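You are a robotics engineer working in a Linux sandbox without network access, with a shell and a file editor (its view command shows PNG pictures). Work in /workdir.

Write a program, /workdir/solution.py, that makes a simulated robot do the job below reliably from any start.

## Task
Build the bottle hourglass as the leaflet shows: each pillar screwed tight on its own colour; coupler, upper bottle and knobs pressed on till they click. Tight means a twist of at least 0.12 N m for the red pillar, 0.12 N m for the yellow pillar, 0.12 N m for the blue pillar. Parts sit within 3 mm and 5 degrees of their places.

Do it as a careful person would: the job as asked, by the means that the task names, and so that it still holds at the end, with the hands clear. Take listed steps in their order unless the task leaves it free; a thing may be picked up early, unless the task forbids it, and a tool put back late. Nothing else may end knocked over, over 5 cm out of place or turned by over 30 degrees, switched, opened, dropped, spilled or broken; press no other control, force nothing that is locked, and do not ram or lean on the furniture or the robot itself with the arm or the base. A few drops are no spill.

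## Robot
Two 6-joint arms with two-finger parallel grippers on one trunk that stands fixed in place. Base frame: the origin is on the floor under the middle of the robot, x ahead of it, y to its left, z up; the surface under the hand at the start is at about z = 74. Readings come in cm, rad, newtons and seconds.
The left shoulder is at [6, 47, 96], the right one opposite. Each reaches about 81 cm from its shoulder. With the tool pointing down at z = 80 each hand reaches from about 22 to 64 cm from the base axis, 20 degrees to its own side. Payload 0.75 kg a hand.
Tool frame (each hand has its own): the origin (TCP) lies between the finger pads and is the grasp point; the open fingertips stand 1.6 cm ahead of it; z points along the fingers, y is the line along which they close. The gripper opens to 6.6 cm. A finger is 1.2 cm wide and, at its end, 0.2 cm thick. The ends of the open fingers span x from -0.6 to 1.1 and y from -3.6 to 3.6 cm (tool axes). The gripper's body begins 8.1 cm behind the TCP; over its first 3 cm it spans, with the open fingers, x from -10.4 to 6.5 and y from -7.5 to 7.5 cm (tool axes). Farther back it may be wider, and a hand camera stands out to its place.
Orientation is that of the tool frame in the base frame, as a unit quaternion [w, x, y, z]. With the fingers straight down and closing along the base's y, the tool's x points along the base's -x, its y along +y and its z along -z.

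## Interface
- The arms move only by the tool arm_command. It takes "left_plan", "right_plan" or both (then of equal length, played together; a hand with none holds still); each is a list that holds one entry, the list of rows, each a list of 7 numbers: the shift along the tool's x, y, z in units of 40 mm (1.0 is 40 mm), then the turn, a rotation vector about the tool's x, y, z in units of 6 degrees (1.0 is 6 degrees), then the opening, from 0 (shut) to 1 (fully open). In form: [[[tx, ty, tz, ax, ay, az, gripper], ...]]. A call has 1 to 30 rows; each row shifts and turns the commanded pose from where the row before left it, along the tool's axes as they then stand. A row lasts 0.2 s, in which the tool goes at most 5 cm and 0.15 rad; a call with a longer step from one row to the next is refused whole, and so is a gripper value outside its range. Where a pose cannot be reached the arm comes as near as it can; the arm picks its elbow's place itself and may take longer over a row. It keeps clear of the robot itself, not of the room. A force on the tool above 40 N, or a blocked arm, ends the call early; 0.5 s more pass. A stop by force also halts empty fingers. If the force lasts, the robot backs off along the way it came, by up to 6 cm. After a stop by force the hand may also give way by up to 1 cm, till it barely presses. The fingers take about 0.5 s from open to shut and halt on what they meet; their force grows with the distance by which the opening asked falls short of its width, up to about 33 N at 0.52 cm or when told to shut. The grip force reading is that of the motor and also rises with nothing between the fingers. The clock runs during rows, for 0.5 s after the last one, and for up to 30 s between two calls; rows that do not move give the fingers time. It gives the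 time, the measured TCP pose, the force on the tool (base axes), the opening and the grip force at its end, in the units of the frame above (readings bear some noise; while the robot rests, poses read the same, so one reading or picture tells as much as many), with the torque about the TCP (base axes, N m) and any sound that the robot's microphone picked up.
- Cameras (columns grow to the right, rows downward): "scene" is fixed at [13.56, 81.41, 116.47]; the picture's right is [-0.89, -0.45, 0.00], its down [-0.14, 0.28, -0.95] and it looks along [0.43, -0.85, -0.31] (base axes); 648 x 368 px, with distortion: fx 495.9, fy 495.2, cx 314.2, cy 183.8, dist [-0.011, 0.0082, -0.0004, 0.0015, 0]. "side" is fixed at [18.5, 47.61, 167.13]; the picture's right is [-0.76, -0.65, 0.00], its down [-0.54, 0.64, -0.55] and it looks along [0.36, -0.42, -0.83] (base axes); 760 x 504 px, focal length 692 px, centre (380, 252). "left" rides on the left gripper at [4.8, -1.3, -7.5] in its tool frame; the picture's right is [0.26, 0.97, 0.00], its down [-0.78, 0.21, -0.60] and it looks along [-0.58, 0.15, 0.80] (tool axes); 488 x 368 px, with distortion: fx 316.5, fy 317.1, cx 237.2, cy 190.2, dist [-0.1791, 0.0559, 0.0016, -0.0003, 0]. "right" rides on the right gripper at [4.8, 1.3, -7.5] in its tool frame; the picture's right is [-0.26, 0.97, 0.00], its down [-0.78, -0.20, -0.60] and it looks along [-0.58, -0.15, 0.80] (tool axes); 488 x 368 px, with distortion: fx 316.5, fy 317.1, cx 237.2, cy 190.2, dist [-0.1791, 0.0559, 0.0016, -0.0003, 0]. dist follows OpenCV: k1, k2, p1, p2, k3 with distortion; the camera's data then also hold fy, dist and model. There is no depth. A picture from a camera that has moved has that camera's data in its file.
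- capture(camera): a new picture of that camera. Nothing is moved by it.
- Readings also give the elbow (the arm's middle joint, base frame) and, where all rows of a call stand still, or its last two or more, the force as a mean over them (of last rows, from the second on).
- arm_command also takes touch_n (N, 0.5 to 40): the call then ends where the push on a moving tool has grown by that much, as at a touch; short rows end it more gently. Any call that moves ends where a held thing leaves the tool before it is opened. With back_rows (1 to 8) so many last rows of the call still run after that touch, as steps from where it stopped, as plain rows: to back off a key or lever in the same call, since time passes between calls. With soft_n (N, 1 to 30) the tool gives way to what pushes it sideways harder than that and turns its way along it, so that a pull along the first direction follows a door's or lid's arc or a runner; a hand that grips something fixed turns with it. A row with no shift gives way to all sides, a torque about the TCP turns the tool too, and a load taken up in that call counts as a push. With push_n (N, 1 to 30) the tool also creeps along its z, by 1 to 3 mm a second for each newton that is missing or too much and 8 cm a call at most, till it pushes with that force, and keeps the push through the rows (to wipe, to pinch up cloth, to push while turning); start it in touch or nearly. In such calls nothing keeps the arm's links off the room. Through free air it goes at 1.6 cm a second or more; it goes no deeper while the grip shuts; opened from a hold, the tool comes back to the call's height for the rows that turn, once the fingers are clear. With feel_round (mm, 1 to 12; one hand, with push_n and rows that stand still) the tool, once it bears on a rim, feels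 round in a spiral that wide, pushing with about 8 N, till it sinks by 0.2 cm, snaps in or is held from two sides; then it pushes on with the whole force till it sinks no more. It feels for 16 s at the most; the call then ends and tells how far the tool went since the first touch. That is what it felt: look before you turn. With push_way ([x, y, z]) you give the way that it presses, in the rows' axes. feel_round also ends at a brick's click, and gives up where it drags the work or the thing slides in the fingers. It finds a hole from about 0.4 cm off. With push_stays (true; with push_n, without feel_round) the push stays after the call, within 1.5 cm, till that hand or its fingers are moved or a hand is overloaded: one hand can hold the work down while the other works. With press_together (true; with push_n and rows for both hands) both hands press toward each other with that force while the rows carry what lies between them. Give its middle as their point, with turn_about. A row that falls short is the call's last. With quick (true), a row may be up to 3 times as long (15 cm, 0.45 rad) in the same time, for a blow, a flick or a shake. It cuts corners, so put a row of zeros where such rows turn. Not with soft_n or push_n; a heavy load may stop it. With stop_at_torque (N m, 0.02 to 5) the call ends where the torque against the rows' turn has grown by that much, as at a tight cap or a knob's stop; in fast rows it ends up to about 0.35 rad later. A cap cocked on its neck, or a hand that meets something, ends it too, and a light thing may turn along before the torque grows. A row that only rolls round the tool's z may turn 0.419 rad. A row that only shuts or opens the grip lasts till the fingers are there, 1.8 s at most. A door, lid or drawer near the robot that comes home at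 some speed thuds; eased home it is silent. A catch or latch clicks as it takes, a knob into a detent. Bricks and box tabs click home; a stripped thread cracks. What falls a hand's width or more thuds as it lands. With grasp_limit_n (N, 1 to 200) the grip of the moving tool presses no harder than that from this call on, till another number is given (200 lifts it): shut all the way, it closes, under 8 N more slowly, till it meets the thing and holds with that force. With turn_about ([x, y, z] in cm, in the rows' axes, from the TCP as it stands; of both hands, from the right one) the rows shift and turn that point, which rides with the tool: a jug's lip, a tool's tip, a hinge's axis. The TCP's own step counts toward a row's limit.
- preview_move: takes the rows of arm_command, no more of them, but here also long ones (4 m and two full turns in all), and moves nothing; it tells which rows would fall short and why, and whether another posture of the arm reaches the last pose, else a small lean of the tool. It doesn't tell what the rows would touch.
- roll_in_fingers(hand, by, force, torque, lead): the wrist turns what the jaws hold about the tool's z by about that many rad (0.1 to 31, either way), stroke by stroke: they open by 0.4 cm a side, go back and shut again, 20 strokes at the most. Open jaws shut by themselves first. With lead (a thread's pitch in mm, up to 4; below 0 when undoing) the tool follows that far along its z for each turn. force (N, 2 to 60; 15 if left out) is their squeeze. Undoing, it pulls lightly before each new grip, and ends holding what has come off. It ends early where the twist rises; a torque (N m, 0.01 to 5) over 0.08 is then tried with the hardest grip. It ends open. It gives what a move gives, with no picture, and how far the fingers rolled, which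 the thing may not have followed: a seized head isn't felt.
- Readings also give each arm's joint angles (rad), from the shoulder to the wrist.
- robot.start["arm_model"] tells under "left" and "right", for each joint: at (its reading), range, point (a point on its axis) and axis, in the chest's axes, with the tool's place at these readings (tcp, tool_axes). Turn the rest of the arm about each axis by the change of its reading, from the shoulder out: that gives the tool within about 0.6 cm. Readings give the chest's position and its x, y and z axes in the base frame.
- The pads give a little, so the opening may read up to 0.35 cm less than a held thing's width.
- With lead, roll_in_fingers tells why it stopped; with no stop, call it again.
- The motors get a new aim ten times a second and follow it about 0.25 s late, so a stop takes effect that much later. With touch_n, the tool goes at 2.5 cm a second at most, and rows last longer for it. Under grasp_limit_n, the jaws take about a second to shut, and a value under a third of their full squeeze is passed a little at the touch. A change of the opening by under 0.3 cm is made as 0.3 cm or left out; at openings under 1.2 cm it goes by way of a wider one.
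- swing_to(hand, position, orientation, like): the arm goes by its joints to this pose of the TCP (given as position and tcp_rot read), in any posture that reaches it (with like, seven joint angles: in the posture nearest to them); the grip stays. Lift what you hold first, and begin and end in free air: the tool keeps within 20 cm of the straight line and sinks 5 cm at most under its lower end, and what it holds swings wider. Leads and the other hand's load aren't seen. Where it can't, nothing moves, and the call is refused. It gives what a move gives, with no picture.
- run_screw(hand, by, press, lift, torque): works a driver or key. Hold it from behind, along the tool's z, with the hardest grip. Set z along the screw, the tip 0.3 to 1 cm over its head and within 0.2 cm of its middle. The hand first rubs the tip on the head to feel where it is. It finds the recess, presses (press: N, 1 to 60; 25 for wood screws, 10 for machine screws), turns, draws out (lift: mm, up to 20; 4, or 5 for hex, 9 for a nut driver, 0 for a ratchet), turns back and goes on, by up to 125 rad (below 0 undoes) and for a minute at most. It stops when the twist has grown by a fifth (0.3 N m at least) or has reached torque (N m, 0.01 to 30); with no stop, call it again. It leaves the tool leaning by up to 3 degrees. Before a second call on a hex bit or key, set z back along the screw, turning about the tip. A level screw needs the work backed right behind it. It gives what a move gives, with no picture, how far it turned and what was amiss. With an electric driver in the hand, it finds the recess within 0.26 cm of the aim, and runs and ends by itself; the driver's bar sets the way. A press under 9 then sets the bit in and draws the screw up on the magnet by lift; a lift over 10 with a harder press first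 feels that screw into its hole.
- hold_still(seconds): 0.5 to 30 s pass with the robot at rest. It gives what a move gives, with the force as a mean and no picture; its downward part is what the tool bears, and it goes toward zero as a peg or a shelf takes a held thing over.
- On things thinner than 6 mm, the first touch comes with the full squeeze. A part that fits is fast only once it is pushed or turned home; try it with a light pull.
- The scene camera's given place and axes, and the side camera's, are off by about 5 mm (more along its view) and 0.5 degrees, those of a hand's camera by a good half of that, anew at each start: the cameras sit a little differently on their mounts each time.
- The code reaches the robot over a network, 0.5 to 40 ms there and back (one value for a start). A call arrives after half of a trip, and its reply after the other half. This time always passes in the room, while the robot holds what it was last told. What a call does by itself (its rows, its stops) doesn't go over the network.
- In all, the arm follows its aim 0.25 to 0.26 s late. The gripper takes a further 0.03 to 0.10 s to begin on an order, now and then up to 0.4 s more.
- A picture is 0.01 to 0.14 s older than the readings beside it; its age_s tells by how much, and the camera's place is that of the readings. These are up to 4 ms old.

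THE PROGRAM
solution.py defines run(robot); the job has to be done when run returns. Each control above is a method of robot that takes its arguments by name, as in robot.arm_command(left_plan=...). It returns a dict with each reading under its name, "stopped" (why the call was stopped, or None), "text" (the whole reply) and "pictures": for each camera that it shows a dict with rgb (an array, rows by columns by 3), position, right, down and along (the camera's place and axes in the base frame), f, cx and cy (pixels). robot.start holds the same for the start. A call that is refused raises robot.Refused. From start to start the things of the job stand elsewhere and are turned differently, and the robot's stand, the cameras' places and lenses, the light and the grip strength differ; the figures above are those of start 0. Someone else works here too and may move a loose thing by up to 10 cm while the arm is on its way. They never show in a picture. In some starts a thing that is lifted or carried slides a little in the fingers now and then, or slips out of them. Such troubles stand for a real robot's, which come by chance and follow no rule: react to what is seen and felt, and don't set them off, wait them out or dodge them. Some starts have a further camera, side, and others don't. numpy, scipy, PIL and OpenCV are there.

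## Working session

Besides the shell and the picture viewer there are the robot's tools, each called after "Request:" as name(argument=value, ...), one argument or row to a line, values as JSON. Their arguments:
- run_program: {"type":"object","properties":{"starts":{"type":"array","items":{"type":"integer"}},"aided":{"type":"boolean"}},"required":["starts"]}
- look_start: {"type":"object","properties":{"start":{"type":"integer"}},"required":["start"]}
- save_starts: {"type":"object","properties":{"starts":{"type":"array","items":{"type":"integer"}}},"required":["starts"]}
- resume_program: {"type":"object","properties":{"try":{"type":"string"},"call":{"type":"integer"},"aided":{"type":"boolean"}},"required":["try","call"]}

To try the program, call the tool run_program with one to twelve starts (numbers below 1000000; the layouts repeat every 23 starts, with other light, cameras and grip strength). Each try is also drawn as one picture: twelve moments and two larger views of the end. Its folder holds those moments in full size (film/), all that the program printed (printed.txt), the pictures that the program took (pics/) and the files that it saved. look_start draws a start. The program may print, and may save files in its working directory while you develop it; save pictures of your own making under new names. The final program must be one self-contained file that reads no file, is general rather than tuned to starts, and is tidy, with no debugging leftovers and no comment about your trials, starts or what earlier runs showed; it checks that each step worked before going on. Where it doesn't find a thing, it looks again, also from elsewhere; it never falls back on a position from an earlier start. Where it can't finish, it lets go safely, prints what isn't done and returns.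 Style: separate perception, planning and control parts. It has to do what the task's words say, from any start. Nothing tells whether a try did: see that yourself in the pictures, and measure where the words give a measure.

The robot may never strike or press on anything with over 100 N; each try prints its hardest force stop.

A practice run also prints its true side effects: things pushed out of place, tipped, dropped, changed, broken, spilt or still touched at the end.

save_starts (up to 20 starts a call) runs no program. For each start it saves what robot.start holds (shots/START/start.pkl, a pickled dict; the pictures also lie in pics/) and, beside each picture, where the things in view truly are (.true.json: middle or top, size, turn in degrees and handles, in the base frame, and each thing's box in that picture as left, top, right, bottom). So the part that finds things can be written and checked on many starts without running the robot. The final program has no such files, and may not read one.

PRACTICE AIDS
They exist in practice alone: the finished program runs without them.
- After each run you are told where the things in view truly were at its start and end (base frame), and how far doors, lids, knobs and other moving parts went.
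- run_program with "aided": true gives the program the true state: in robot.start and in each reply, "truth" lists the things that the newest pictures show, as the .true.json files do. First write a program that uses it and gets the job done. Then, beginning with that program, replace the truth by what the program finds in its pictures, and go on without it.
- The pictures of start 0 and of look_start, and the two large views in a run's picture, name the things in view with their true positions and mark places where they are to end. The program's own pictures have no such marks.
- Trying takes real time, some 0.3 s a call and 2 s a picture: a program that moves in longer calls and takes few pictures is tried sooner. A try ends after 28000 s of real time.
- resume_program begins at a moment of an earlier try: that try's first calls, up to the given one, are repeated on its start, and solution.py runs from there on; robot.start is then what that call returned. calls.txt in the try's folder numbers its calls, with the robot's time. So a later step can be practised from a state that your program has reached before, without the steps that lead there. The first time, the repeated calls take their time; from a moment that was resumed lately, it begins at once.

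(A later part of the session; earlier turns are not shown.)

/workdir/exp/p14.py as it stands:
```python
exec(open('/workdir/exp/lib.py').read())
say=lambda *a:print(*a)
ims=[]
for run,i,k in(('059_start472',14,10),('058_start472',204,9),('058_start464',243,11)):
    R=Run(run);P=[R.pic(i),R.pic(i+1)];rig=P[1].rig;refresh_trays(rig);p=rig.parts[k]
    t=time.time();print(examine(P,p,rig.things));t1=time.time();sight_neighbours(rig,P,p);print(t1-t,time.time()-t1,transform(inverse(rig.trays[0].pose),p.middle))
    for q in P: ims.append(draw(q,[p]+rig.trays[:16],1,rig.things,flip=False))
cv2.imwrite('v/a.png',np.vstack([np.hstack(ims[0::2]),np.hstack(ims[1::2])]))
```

```bash
cd /workdir; cat src/00_head.py src/20_shapes.py src/28_colours.py src/30_vision.py
```

```text
"""Builds the bottle hourglass of the leaflet with two soft-jointed arms and their hand cameras.

Lengths are in cm and angles in rad. A pose is a 4 x 4 matrix in the base frame. The file has
five parts: geometry, models of the parts and the arms, perception, planning and control; the
steps of the leaflet come last.
"""
import contextlib
import copy
import functools
import itertools
from dataclasses import dataclass, field, replace

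import cv2
import numpy as np
from scipy.linalg import block_diag
from scipy.ndimage import minimum_filter, uniform_filter1d
from scipy.sparse.csgraph import dijkstra
from scipy.spatial import ConvexHull, KDTree
from scipy.spatial.transform import Rotation



# ======================================================================================
# Models
# ======================================================================================

LEFT, RIGHT = 1, -1
TABLE = 74.0
TRAY_FLOOR = 74.6
PILLAR_CIRCLE = 5.6
PILLAR_COLOURS = ("red", "yellow", "blue")


def along_polyline(corners, spacing):
    """Points about evenly spread along a chain of corners."""
    corners = np.asarray(corners, float)
    return np.vstack([np.linspace(a, b, int(np.linalg.norm(b - a) / spacing) + 1, endpoint=False)
                      for a, b in zip(corners, corners[1:])] + [corners[-1:]])


def circle(radius, count, centre=(0, 0)):
    angles = np.arange(count) * 2 * np.pi / count
    return np.c_[np.cos(angles), np.sin(angles)] * radius + centre


def rectangle(x0, x1, y0, y1):
    return np.array([(x0, y0), (x1, y0), (x1, y1), (x0, y1)], float)


def at_height(points, height):
    return np.c_[points, np.full(len(points), height)]


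class Outline:
    """The signed distance to polygons in a plane, read from a table."""

    CELL = 0.03

    def __init__(self, *polygons):
        self.low, self.high = polygons[0].min(0) - 1.5, polygons[0].max(0) + 1.5
        mask = np.zeros(((self.high - self.low) / self.CELL + 2).astype(int)[::-1], np.uint8)
        cv2.fillPoly(mask, [np.round((p - self.low) / self.CELL).astype(np.int32) for p in polygons], 1)
        self.table = self.CELL * (cv2.distanceTransform(1 - mask, cv2.DIST_L2, 0)
                                  - cv2.distanceTransform(mask, cv2.DIST_L2, 0))

    def distance(self, u, v):
        near_u, near_v = np.clip(u, self.low[0], self.high[0]), np.clip(v, self.low[1], self.high[1])
        rows, columns = (near_v - self.low[1]) / self.CELL + 0.5, (near_u - self.low[0]) / self.CELL + 0.5
        return self.table[rows.astype(int), columns.astype(int)] + np.hypot(u - near_u, v - near_v)


class Convex:
    """The convex hull of some corners; given a spacing, it bears points on its faces and closer ones on its edges."""

    def __init__(self, corners, spacing=None):
        self.points = corners = np.asarray(corners, float)
        self.looks, self.clear, self.middle = [self], False, corners.mean(0)
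        hull = ConvexHull(corners)
        self.planes = np.unique(hull.equations.round(4), axis=0)
        if spacing:
            shares = np.array([(a, b, 24 - a - b) for a in range(25) for b in range(25 - a)]) / 24
            dense = np.vstack([shares @ corners[face] for face in hull.simplices])
            normals = self.planes[:, :3]
            touching = np.abs(dense @ normals.T + self.planes[:, 3]) < 0.002
            on_edge = np.sum((touching @ (normals @ normals.T < 0.9)) & touching, axis=1) > 0
            for points, gap in ((dense[on_edge], 0.45 * spacing), (dense, 0.8 * spacing)):
                for point in points:
                    if np.linalg.norm(self.points - point, axis=1).min() > gap:
                        self.points = np.vstack([self.points, point])

    def distance(self, points):
        return (points @ self.planes[:, :3].T + self.planes[:, 3]).max(-1)


def box(xs, ys, zs, spacing=None):
    return Convex(list(itertools.product(xs, ys, zs)), spacing)


class Lathe:
    """A turned shape. Its profile lists radius, height and the material from there to the next."""

    symmetry = 48

    def __init__(self, *profile, showing=()):
        self.profile = np.array([corner[:2] for corner in profile], float)
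        self.materials = [corner[2] for corner in profile]
        self.radius, self.height = self.profile.max(0)
        self.middle = UP * self.height / 2
        self.looks, self.clear = [self, *showing], "glass" in self.materials
        self.outline = Outline(np.vstack([self.profile, self.profile[:1], self.profile[:1] * [-1, 1],
                                          self.profile[::-1] * [-1, 1], self.profile[:1] * [-1, 1]]))
        self.points = np.vstack([at_height(circle(r, int(r * 7) + 4), z)
                                 for r, z in along_polyline(self.profile, 1.0)])

    def distance(self, points):
        return self.outline.distance(np.hypot(points[..., 0], points[..., 1]), points[..., 2])


class Plate:
    """A flat shape with round holes, each as radius and centre, and round spots of other materials."""

    def __init__(self, corners, height, material, symmetry=1, holes=(), spots=(), showing=()):
        self.corners, self.height, self.material, self.symmetry = corners, height, material, symmetry
        self.holes, self.spots, self.looks, self.clear = list(holes), list(spots), [self, *showing], False
        self.radius, self.middle = np.linalg.norm(corners, axis=1).max(), UP * height / 2
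        self.outline = Outline(corners, *[circle(r, 24, centre) for r, centre in holes])
        rim = along_polyline(np.vstack([corners, corners[:1]]), 1.0)
        self.points = np.vstack([at_height(rim, 0), at_height(rim, height)])

    def distance(self, points):
        across = self.outline.distance(points[..., 0], points[..., 1])
        return np.maximum(across, np.abs(points[..., 2] - self.height / 2) - self.height / 2)


def tube(outer, inner, height, material, base=0.0):
    return Lathe((inner, base, material), (outer, base, material), (outer, height, material), (inner, height, material))


def flipped(profile):
    """The profile of a turned shape that stands on its head."""
    height = max(z for _, z, _ in profile)
    return [(r, height - z, below[2]) for (r, z, _), below in zip(profile, profile[-1:] + profile[:-1])][::-1]


def pillar_shape(colour):
    return Lathe((0, 0, "brass"), (0.28, 0, "brass"), (0.38, 0.87, "wood"), (0.89, 0.87, "wood"),
                 (0.89, 1.68, "wood"), (0.61, 2.25, "wood"), (0.69, 4.25, colour), (0.7, 6.87, "wood"),
                 (0.72, 10, "wood"), (0.64, 15.05, "wood"), (1.13, 16.03, colour), (1.13, 18.5, "wood"),
                 (0.8, 19.07, "wood"), (0.8, 19.89, "wood"), (0.38, 19.89, "brass"), (0.38, 22.62, "brass"),
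                 (0, 22.7, "brass"))


def yoke_shape():
    half = np.array([(0.94, 1.63), (1.25, 1.43), (2.4, 1.1), (6.2, 1.1), (6.8, 0.55)])
    arm = at_height(np.vstack([half * [1, -1], half[:0:-1]]), 0)
    corners = np.vstack([arm @ about_z(k * 120 * DEG).T for k in range(3)])[:, :2]
    return Plate(corners, 1.0, "wood", 3, [(0.75, (0, 0))] + [(0.43, centre) for centre in PILLAR_SPOTS])


PILLAR_SPOTS = circle(PILLAR_CIRCLE, 3)
FOOT = Plate(circle(7.8, 90), 2.2, "wood", 1, [(0.7, (0, 0))] + [(0.38, centre) for centre in PILLAR_SPOTS],
             [(1.455, centre, colour) for centre, colour in zip(PILLAR_SPOTS, PILLAR_COLOURS)])
PILLARS = {colour: pillar_shape(colour) for colour in PILLAR_COLOURS}
YOKE = yoke_shape()
CUP_PROFILE = [(0, 0, "beech"), (0.59, 0, "beech"), (0.68, 0.12, "beech"), (0.68, 0.92, "cork"), (2.68, 0.92, "cork"),
               (2.68, 2.22, "cork"), (2.28, 2.22, "cork"), (2.28, 1.22, "cork"), (0, 1.22, "cork")]
BOTTLE_PROFILE = [(0, 0, "glass"), (1.95, 0, "glass"), (2.19, 0.25, "glass"), (2.19, 5.16, "glass"), (1.8, 6.1, "glass"),
                  (1.27, 6.8, "glass"), (0.92, 7.25, "glass"), (0.92, 9, "glass"), (0, 9, "glass")]
LOWER_CUP, UPPER_CUP = Lathe(*CUP_PROFILE), Lathe(*flipped(CUP_PROFILE))
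SAND_BOTTLE = Lathe(*BOTTLE_PROFILE, showing=[tube(1.93, 0, 4.18, "sand", 0.6)])
EMPTY_BOTTLE = Lathe(*flipped(BOTTLE_PROFILE), showing=[tube(2.25, 2.19, 5.0, "tape", 4.3)])
COUPLER = Lathe((0, 1.4, "brass"), (0.97, 1.4, "black"), (0.97, 0, "black"), (1.27, 0, "black"), (1.39, 0.12, "black"),
                (1.39, 2.19, "brass"), (1.39, 2.61, "black"), (1.39, 2.88, "black"), (1.27, 3.0, "black"),
                (0.97, 3.0, "black"), (0.97, 1.6, "brass"), (0, 1.6, "brass"))
CAGE = tube(3.5, 0, 23.5, "air")
COLLAR = tube(0.96, 0.48, 0.8, "brass")
KNOB = Lathe((0, 1.2, "hole"), (0.42, 1.2, "hole"), (0.42, 0, "beech"), (0.63, 0, "beech"), (0.77, 0.08, "beech"),
             (1.01, 0.5, "beech"), (1.09, 1.0, "beech"), (1.01, 1.5, "beech"), (0.77, 1.93, "beech"),
             (0.42, 2.21, "beech"), (0, 2.31, "beech"))


@dataclass(eq=False)
class Body:
    """A shape with its pose, as far as it is known."""

    name: str
    shape: object
    pose: np.ndarray = None

    @property
    def middle(self):
        return transform(self.pose, self.shape.middle)


def tray_fittings(stands):
    """The floor, walls and stands of a tray, as bodies placed in its frame; a stand has two radii, a height and a spot."""
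    x, y = TRAY.corners[2]
    rims = [Plate(rectangle(*rim), TRAY.height, "grey") for rim in ((-x, 0.43 - x, -y, y), (-x, x, -y, 0.43 - y), (-x, x, y - 0.43, y))]
    return ([Body("tray floor", box((-x, x), (-y, y), (0, 0.6), 1.2), np.eye(4))]
            + [Body("tray wall", shape, np.eye(4)) for shape in (TRAY_BACK, *rims)]
            + [Body("stand", tube(*sizes, "grey"), make_pose([*spot, 0.6])) for *sizes, spot in stands])


TRAY_BACK = Plate(rectangle(14.42, 14.85, -12.93, 12.93), 4.13, "grey")
TRAY = Plate(rectangle(-14.85, 14.85, -12.93, 12.93), 1.05, "grey", showing=[TRAY_BACK])
TRAY_FITTINGS = {
    LEFT: tray_fittings([(0.36, 0, height, (x, y)) for x, height in ((-11.8, 1.1), (-6.5, 0.7)) for y in (1, 5.2, 9.4)]
                        + [(1.5, 0.92, 2.96, (9.2, y)) for y in (-8, 0, 8)]
                        + [(1.16, 0, 0.86, (-2.82, -5.43)), (0.62, 0, 1.6, (-2.82, -5.43))]),
    RIGHT: tray_fittings([(1.78, 1.0, 1.48, (8.3, -6.9)), (1.76, 0.75, 0.9, (-9.9, 7.43))])}
PLATFORM = box((-40, 18), (-70, 70), (0, 84))
ROOM = [Body("robot platform", PLATFORM, np.eye(4)), Body("leaflet", box((73.5, 100), (-70, 70), (0, 103)), np.eye(4))]


class Gripper:
    """The hull of a hand in its tool frame: convex pieces, and points on them with their padding."""

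    FINGER = ((1.47, -0.12, 0.85, 0.0, 0.2), (-3.6, -1.9, 1.85, 0.44, 2.25),
              (-5.1, -2.58, 2.7, 0.57, 2.5), (-6.0, -1.85, 1.9, 0.65, 2.3), (-7.5, -1.85, 1.85, 0.0, 2.3))
    CAMERA_MIDDLE, CAMERA_AXES = (5.26, -1.42, -8.14), ((0.26, 0.97, 0), (-0.78, 0.21, -0.6), (-0.58, 0.15, 0.8))

    def __init__(self, side):
        self.side = side
        levels = [np.array([(x, y, z) for x in (x0, x1) for y in (y0, y1)]) for z, x0, x1, y0, y1 in self.FINGER]
        stretches = (np.vstack(levels[:2]), 0.5), (np.vstack(levels[1:4]), 0.8), (np.vstack(levels[3:]), 1.3)
        self.fingers = [(Convex(corners * [1, way, 1], spacing), way)
                        for corners, spacing in stretches for way in (1, -1)]
        camera = box(*[(-0.78, 0.78)] * 3).points @ self.CAMERA_AXES + self.CAMERA_MIDDLE
        stalk = box((1.6, 2), (-1.9, -0.3), (-10, -7.6)).points
        self.housing = [box((-1.65, 1.65), (-7.6, 7.6), (-9.9, -7.5), 1.6),
                        Convex(np.vstack([camera, stalk]) * [1, side, 1], 1.3),
                        box((-10.5, -4), (-2.3, 2.3), (-14.2, -9.2), 1.6),
                        box((-3.8, 2.9), (-3, 3), (-22, -8.7), 3)]
        self.housing_points = np.vstack([shape.points for shape in self.housing])

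    def pieces(self, opening):
        """The convex pieces, each with its place in the tool frame."""
        return ([(shape, np.array([0, way * opening / 2, 0])) for shape, way in self.fingers]
                + [(shape, np.zeros(3)) for shape in self.housing])

    def cloud(self, opening):
        pieces = self.pieces(opening)
        padding = [np.full(len(shape.points), 0.2 * (shape in self.housing)) for shape, _ in pieces]
        return np.vstack([shape.points + place for shape, place in pieces]), np.concatenate(padding)


# Each material's colours, from pale to deep, as log(red / green) and log(blue / green), and their scatter.
COLOURS = {"red": ((0.5, -0.05), (1.6, -0.45), 0.18), "yellow": ((0.04, -0.35), (0.33, -1.95), 0.14),
           "blue": ((-0.03, 0.3), (-0.35, 0.8), 0.16), "wood": ((0.14, -0.1), (0.55, -0.5), 0.11),
           "brass": ((0.03, -0.22), (0.39, -1.4), 0.15), "cork": ((0.21, -0.33), (0.48, -0.85), 0.09),
           "sand": ((0.42, -0.35), (0.83, -1.7), 0.14), "beech": ((0.11, -0.28), (0.33, -0.5), 0.08),
           "black": ((0.0, -0.02), (0.17, -0.21), 0.12), "grey": ((-0.13, 0.11), (0.08, -0.08), 0.09),
           "tape": ((0.02, -0.06), (0.17, -0.24), 0.08)}
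# By how much, at least, the log of the brightness lies under that of the picture's brighter quarter.
DARKNESS = {"black": 0.55}
DULL, SHINY = ("wood", "black", "glass"), ("brass",)


# ======================================================================================
# Perception
# ======================================================================================

@dataclass
class Edges:
    """Points on the edges of a shape, each with a second point along its edge and a third on its face."""

    points: np.ndarray
    ahead: np.ndarray
    inside: np.ndarray
    materials: np.ndarray

    @staticmethod
    def of(points, along, inward, material):
        return Edges(points, points + 0.02 * unit(along), points + 0.02 * unit(inward), np.full(len(points), material))

    @staticmethod
    def joined(pieces):
        return Edges(*[np.concatenate(column) for column in zip(*[vars(p).values() for p in pieces])])

    def where(self, kept):
        return Edges(*[column[kept] for column in vars(self).values()])

    def moved(self, pose):
        return Edges(transform(pose, self.points), transform(pose, self.ahead), transform(pose, self.inside), self.materials)


def lathe_edges(shape, eye, spacing):
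    """The rims, paint borders and side contours of a turned shape, as seen from an eye in its frame."""
    corners, pieces = shape.profile, []
    steps = np.roll(corners, -1, axis=0) - corners
    normals = unit(steps[:, ::-1] * [1, -1])
    for k, (radius, height) in enumerate(corners):
        material, before = shape.materials[k], shape.materials[k - 1]
        if radius > 0:
            outward = at_height(circle(1, int(2 * np.pi * radius / spacing) + 6), 0)
            points, along = outward * radius + height * UP, np.cross(UP, outward)
            seen = [np.sum((eye - points) * (outward * r + z * UP), axis=1) > 0 for r, z in normals[[k - 1, k]]]
            bend = normals[k - 1] @ steps[k] / np.linalg.norm(steps[k])
            marked = seen[0] & seen[1] & (material != before or normals[k - 1] @ normals[k] < 0.7)
            faces = (before, -steps[k - 1]), (material, steps[k])
< truncated lines 301-318 >
...2] > shape.height / 2 else (0, shape.height)
    rim = along_polyline(np.vstack([shape.corners, shape.corners[:1]]), 1.5 * spacing)
    middles, along = (rim[1:] + rim[:-1]) / 2, at_height(np.diff(rim, axis=0), 0)
    inward = np.cross(UP, along)
    facing = np.sum((eye - at_height(middles, far)) * inward, axis=1) < 0
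    pieces = [Edges.of(at_height(middles, near), along, inward, shape.material),
              Edges.of(at_height(middles, far), along, 0 * along + (near - far) * UP, shape.material).where(facing)]
    for radius, centre, material in [(*hole, "hole") for hole in shape.holes] + shape.spots:
        outward = at_height(circle(1, int(2 * np.pi * radius / spacing) + 6), 0)
        pieces.append(Edges.of(outward * radius + [*centre, near], np.cross(UP, outward), -outward, material))
    return Edges.joined(pieces)


def hidden(points, eyes, bodies, margin):
    """Which points are hidden from their eyes, found by stepping along the lines of sight."""
    rays = eyes - points
    lengths = np.linalg.norm(rays, axis=1)
    rays, covered = rays / lengths[:, None], np.zeros(len(points), bool)
    for body in bodies:
        into = inverse(body.pose)
        starts, ways = transform(into, points), rays @ into[:3, :3].T + 1e-9
        bounds = np.array([body.shape.points.min(0) - 0.3, body.shape.points.max(0) + 0.3])
        crossings = np.sort((bounds[:, None] - starts) / ways, axis=0)
        first, last = np.maximum(crossings[0].max(1), 0.2), np.minimum(crossings[1].min(1), lengths - 2)
        rows = np.flatnonzero((first < last) & ~covered)
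        if len(rows):
            travel = np.linspace(first[rows], last[rows], 8 + 2 * int((last - first)[rows].max()))
            distances = body.shape.distance(starts[rows] + travel[..., None] * ways[rows])
            covered[rows] = np.any(distances < np.minimum(margin, 0.25 * travel - 0.1), axis=0)
    return covered


def colour_likeness(rgb, material):
    """How like a material each pixel's colour is, from 0 to 255."""
    pale, deep, scatter = COLOURS[material]
    red, green, blue = cv2.split(np.log(rgb + 8))
    u, v, (du, dv) = red - green - pale[0], blue - green - pale[1], np.subtract(deep, pale).tolist()
    share = np.clip((u * du + v * dv) / (du * du + dv * dv), 0, 1)
    misfit = ((u - share * du) ** 2 + (v - share * dv) ** 2) / scatter ** 2
    if material in DARKNESS:
        misfit += (np.maximum(green - np.percentile(green[::8, ::8], 75) + DARKNESS[material], 0) / 0.25) ** 2
    if material in SHINY:
        misfit *= np.clip((235 - rgb[..., 1]) / 30, 0, 1)
    return (255 * np.exp(-misfit / 2)).astype(np.uint8)


class Picture:
    """A picture with its camera, and the pieces of the robot that may be in the way."""

    def __init__(self, data, arm, q, robot_bodies):
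        self.arm, self.q, self.given, self.robot_bodies = arm, q, camera_pose(data), robot_bodies
        self.camera, self.maps = arm.true_camera(q, self.given), {}
        self.focal = np.array([data["f"], data.get("fy", data["f"])])
        self.centre = np.array([data["cx"], data["cy"]])
        self.distortion = np.array(data.get("dist", np.zeros(5)), float)
        self.size = np.array(data["rgb"].shape[1::-1])
        self.rgb = cv2.GaussianBlur(data["rgb"].astype(np.float32), (0, 0), 0.7)
        dx, dy = [cv2.Sobel(self.rgb, cv2.CV_32F, *order, scale=1 / 8) for order in ((1, 0), (0, 1))]
        self.slopes = np.dstack([(dx * dx).sum(2), 2 * (dx * dy).sum(2), (dy * dy).sum(2)])

    def project(self, points, camera=None):
        """Pixels of points; those far out of view come to lie outside the picture."""
        seen = transform(inverse(self.camera if camera is None else camera), points)
        flat = np.clip(seen[..., :2] / np.maximum(seen[..., 2:], 0.01), -1.4, 1.4)
        k1, k2, p1, p2, k3 = self.distortion
        x, y = flat[..., 0], flat[..., 1]
        r = x * x + y * y
        skew = np.stack([2 * p1 * x * y + p2 * (r + 2 * x * x), p1 * (r + 2 * y * y) + 2 * p2 * x * y], axis=-1)
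        return (flat * (1 + r * (k1 + r * (k2 + r * k3)))[..., None] + skew) * self.focal + self.centre

    def on_level(self, pixels, height):
        """The points at a height that are seen at these pixels."""
        matrix = np.array([[self.focal[0], 0, self.centre[0]], [0, self.focal[1], self.centre[1]], [0, 0, 1]])
        flat = cv2.undistortPoints(np.asarray(pixels, float).reshape(-1, 1, 2), matrix, self.distortion)[:, 0]
        rays = at_height(flat, 1) @ self.camera[:3, :3].T
        return self.camera[:3, 3] + rays * (height - self.camera[2, 3]) / np.minimum(rays[:, 2:], -0.01)

    def within(self, pixels, border=3):
        return np.all((pixels > border) & (pixels < self.size - border), axis=-1)

    def shows(self, points, others=()):
        shown = self.within(self.project(points))
        shown[shown] = ~hidden(points[shown], self.camera[:3, 3], [*self.robot_bodies, *others], 0.15)
        return shown

    def outline(self, body, step):
        """The edges that a body turns to the camera, about `step` pixels apart."""
        eye = transform(inverse(body.pose), self.camera[:3, 3])
        spacing = step * np.linalg.norm(self.camera[:3, 3] - body.middle) / self.focal[0]
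        edges = Edges.joined([(lathe_edges if isinstance(look, Lathe) else plate_edges)(look, eye, spacing)
                              for look in body.shape.looks]).moved(body.pose)
        return edges.where(~hidden(edges.points, self.camera[:3, 3], opaque([body]), -0.07))

    def edges(self, body, others, step=4.0):
        """The edges of a body that are in view."""
        edges = self.outline(body, step)
        return edges.where(self.shows(edges.points, opaque([other for other in others if other is not body])))

    def trace(self, edges):
        """The pixels of edges, and their normals in the picture, pointing off their faces."""
        pixels = self.project(edges.points)
        normals = unit(self.project(edges.ahead) - pixels)[:, ::-1] * [1, -1]
        return pixels, normals * np.where(np.sum(normals * (self.project(edges.inside) - pixels), axis=1) > 0, -1, 1)[:, None]

    def fits(self, edges, normals, spots):
        """How well each edge, with its normal, suits the picture at each of a row of pixels."""
        slopes, (x, y) = sample(self.slopes, spots), normals.T[..., None].astype(np.float32)
        across = slopes[..., 0] * (1.7 * x * x - 0.7) + slopes[..., 1] * (1.7 * x * y) + slopes[..., 2] * (1.7 * y * y - 0.7)
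        strength = np.sqrt(np.maximum(across, 0))
        return strength / (strength + 5) * self.likeness(edges.materials, spots - 1.5 * normals[:, None])

    def vote(self, edges, reach):
        """The shift in pixels, up to `reach`, at which the edges fit the picture best."""
        pixels, normals = self.trace(edges)
        ticks = np.arange(-int(reach), int(reach) + 1) * 1.0
        shifts = np.stack(np.meshgrid(ticks, ticks), axis=-1).reshape(-1, 2)
        scores = self.fits(edges, normals, pixels[:, None] + shifts).mean(0)
        return shifts[np.argmax(scores * (1 - 0.15 * np.sum(shifts ** 2, axis=1) / max(reach, 1) ** 2))]

    def likeness(self, materials, spots):
        """How well the colours at some pixels suit the materials, one material for each row of them."""
        found = np.ones(spots.shape[:2], np.float32)
        for material in set(materials) & set(COLOURS):
            found[materials == material] = 0.2 + 0.8 / 255 * sample(self.map(material), spots[materials == material])
        return found

    def map(self, material):
        if material not in self.maps:
            self.maps[material] = colour_likeness(self.rgb / self.arm.cast, material)
        return self.maps[material]

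    def free_view(self):
        """A mask of the pixels that the camera's own fingers leave free."""
        if "free" not in self.maps:
            mask = self.maps["free"] = np.pad(np.ones(self.size[::-1] - 8, np.uint8), 4)
            for body in self.robot_bodies:
                points = transform(body.pose, body.shape.points)
                if body.name == "finger" and np.linalg.norm(body.pose[:3, 3] - self.camera[:3, 3]) < 12:
                    cv2.fillConvexPoly(mask, cv2.convexHull(self.project(points).astype(np.int32)), 0)
        return self.maps["free"]

    def match(self, edges, reach, shift=(0, 0)):
        """For each edge, the offset along its normal to the step in colour that suits it best, and a weight.

        A step counts by how much it stands out from the shading beside it.
        """
        pixels, normals = self.trace(edges)
        ticks = np.arange(-np.ceil(reach) - 3, np.ceil(reach) + 3.1, 0.5)
        spots = (pixels + shift)[:, None] + ticks[:, None] * normals[:, None]
        colours = sum(sample(self.rgb, spots + side * normals[:, None, ::-1] * [1, -1], cv2.INTER_CUBIC)
                      for side in (-1, 0, 1)) / 3
        slopes = np.linalg.norm(colours[:, 2:] - colours[:, :-2], axis=2)
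        before, slope, after, ticks = slopes[:, 4:-6], slopes[:, 5:-5], slopes[:, 6:-4], ticks[6:-6]
        step = np.maximum(slope - np.minimum(slopes[:, :-10], slopes[:, 10:]) - 1, 0)
        weights = ((slope >= before) & (slope > after)) * step / (step + 4)
        weights *= self.likeness(edges.materials, spots[:, 6:-6] - 1.5 * normals[:, None])
        best = np.arange(len(pixels)), np.argmax(weights * np.exp(-0.7 * (ticks / reach) ** 2), axis=1)
        finer = 0.25 * (before - after)[best] / np.minimum((before - 2 * slope + after)[best], -1e-6)
        return ticks[best[1]] + np.clip(finer, -0.3, 0.3) + normals @ shift, weights[best]


def sample(image, spots, interpolation=cv2.INTER_LINEAR):
    return cv2.remap(image, spots.astype(np.float32), None, interpolation, borderMode=cv2.BORDER_REPLICATE)


def opaque(bodies):
    return [Body(body.name, look, body.pose) for body in bodies for look in body.shape.looks if not look.clear]


STILL = np.full(6, 1e-4)


@dataclass
class Guess:
    """Bodies that move as one, and the spread of their shift and of their turn about a pivot, along some axes."""

    bodies: list
    spread: np.ndarray
    pivot: np.ndarray = None
    axes: np.ndarray = field(default_factory=lambda: np.eye(3))
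    support: np.ndarray = None

    def prior(self):
        """The inverse of its covariance. A turned part is kept from spinning, which no picture would show."""
        scale, first = np.kron(np.eye(2), self.axes) / self.spread, self.bodies[0]
        spin = np.r_[np.zeros(3), first.pose[:3, 2]] * 1000 * isinstance(first.shape, Lathe)
        return scale @ scale.T + np.outer(spin, spin)


def share_found(guess):
    """The share of a fitted guess's edges that lie on edges in the pictures; few edges count for less."""
    return guess.support.sum() / (len(guess.support) + 4)


class Fit:
    """Moves guessed bodies, and the cameras a little, till their edges lie on the edges in the pictures."""

    CAMERA_SPREAD = np.array([0.12] * 3 + [0.2 * DEG] * 3)
    BANDS = (3.5, 3.0, 2.5, 2.0, 2.0)
    EDGE_NOISE = 0.5

    def __init__(self, pictures, guesses, others=(), camera_spread=CAMERA_SPREAD):
        self.pictures, self.guesses = pictures, guesses
        self.others = list({*others, *[body for guess in guesses for body in guess.bodies]})
        self.pivots = [guess.bodies[0].middle if guess.pivot is None else guess.pivot for guess in guesses]
        self.pivots += [picture.camera[:3, 3] for picture in pictures]
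        cameras = np.broadcast_to(camera_spread, (len(pictures), 6))
        self.prior = block_diag(*[guess.prior() for guess in guesses], np.diag(cameras.ravel() ** -2))
        self.changes = np.zeros((len(self.pivots), 6))
        self.leeway = [np.linalg.norm(guess.spread[:3]) + 0.2 for guess in guesses]

    def run(self, reach=28):
        """Each guess is first searched for, up to `reach` pixels off; with none it is only refined."""
        for stage, band in list(enumerate(self.BANDS))[0 if reach else 3:]:
            pairs = []
            for (i, guess), (k, picture) in itertools.product(enumerate(self.guesses), enumerate(self.pictures)):
                edges = Edges.joined([picture.edges(body, self.others) for body in guess.bodies
                                      if not isinstance(body.shape, Convex)])
                if len(edges.points) < 8:
                    continue
                scale = picture.focal[0] / np.linalg.norm(edges.points.mean(0) - picture.camera[:3, 3])
                shift = np.zeros(2) if stage else picture.vote(edges, min(1.3 * self.leeway[i] * scale + 2, reach))
                pixels, normals = picture.trace(edges)
                offsets, weights = picture.match(edges, band, shift)
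                pairs.append([i, k, edges.points, normals, np.sum(pixels * normals, axis=1) + offsets, weights])
            for softness in (band / 2 if stage else 8, band / 2, band / 3):
                misses = self.improve(pairs, softness)
        for i, guess in enumerate(self.guesses):
            fits = [np.minimum(pair[5] / 0.5, 1) / (1 + miss ** 4) for pair, miss in zip(pairs, misses) if pair[0] == i]
            guess.support = np.concatenate(fits + [np.zeros(0)])
        return self

    def improve(self, pairs, softness):
        """One Gauss-Newton step; it gives each edge's miss in pixels."""
        normal, gradient, misses = self.prior.copy(), self.prior @ self.changes.ravel(), []
        for i, k, points, normals, targets, weights in pairs:
            picture, j = self.pictures[k], len(self.guesses) + k
            offsets = np.sum(picture.project(points + 0.01 * np.eye(4, 3)[:, None]) * normals, axis=2)
            slopes, miss = (offsets[:3] - offsets[3]).T / 0.01, offsets[3] - targets
            jacobian = np.zeros((len(points), *self.changes.shape))
            jacobian[:, i] = np.c_[slopes, np.cross(points - self.pivots[i], slopes)]
            jacobian[:, j] = -np.c_[slopes, np.cross(points - self.pivots[j], slopes)]
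            jacobian = jacobian.reshape(len(points), -1)
            weighted = jacobian.T * weights / (1 + (miss / softness) ** 2) ** 2 / self.EDGE_NOISE ** 2
            normal, gradient = normal + weighted @ jacobian, gradient + weighted @ miss
            misses.append(miss)
        self.covariance = np.linalg.inv(normal)
        steps = -(self.covariance @ gradient).reshape(-1, 6)
        motions = [make_pose(pivot) @ small_pose(step) @ make_pose(-pivot) for pivot, step in zip(self.pivots, steps)]
        for guess, motion in zip(self.guesses, motions):
            for body in guess.bodies:
                body.pose = motion @ body.pose
        for picture, motion in zip(self.pictures, motions[len(self.guesses):]):
            picture.camera = motion @ picture.camera
        for pair in pairs:
            pair[2] = transform(motions[pair[0]], pair[2])
        self.changes, self.pivots = self.changes + steps, self.pivots + steps[:, :3]
        return misses
```

```bash
cd /workdir; time python exp/p14.py
```

```text
0.802428771270422
neighbours [('tray f', 1053, 0.56, array([-0.14,  0.11, -0.09])), ('knob o', 84, 0.78, array([-0.19, -0.01,  0.01]))]
1.7923812866210938 0.7550170421600342 [-16.71   0.73   0.67]
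0.7691231191562262
neighbours [('tray f', 433, 0.72, array([-0.43,  0.27,  0.1 ]))]
1.77876615524292 0.5903830528259277 [  9.46 -14.17   0.48]
0.7920421440261948
neighbours [('tray f', 617, 0.8, array([-0.06,  0.42,  0.12]))]
1.826779842376709 0.6174776554107666 [ -0.28 -14.34   0.39]
real	0m9.383s
user	0m9.422s
sys	0m0.170s
```

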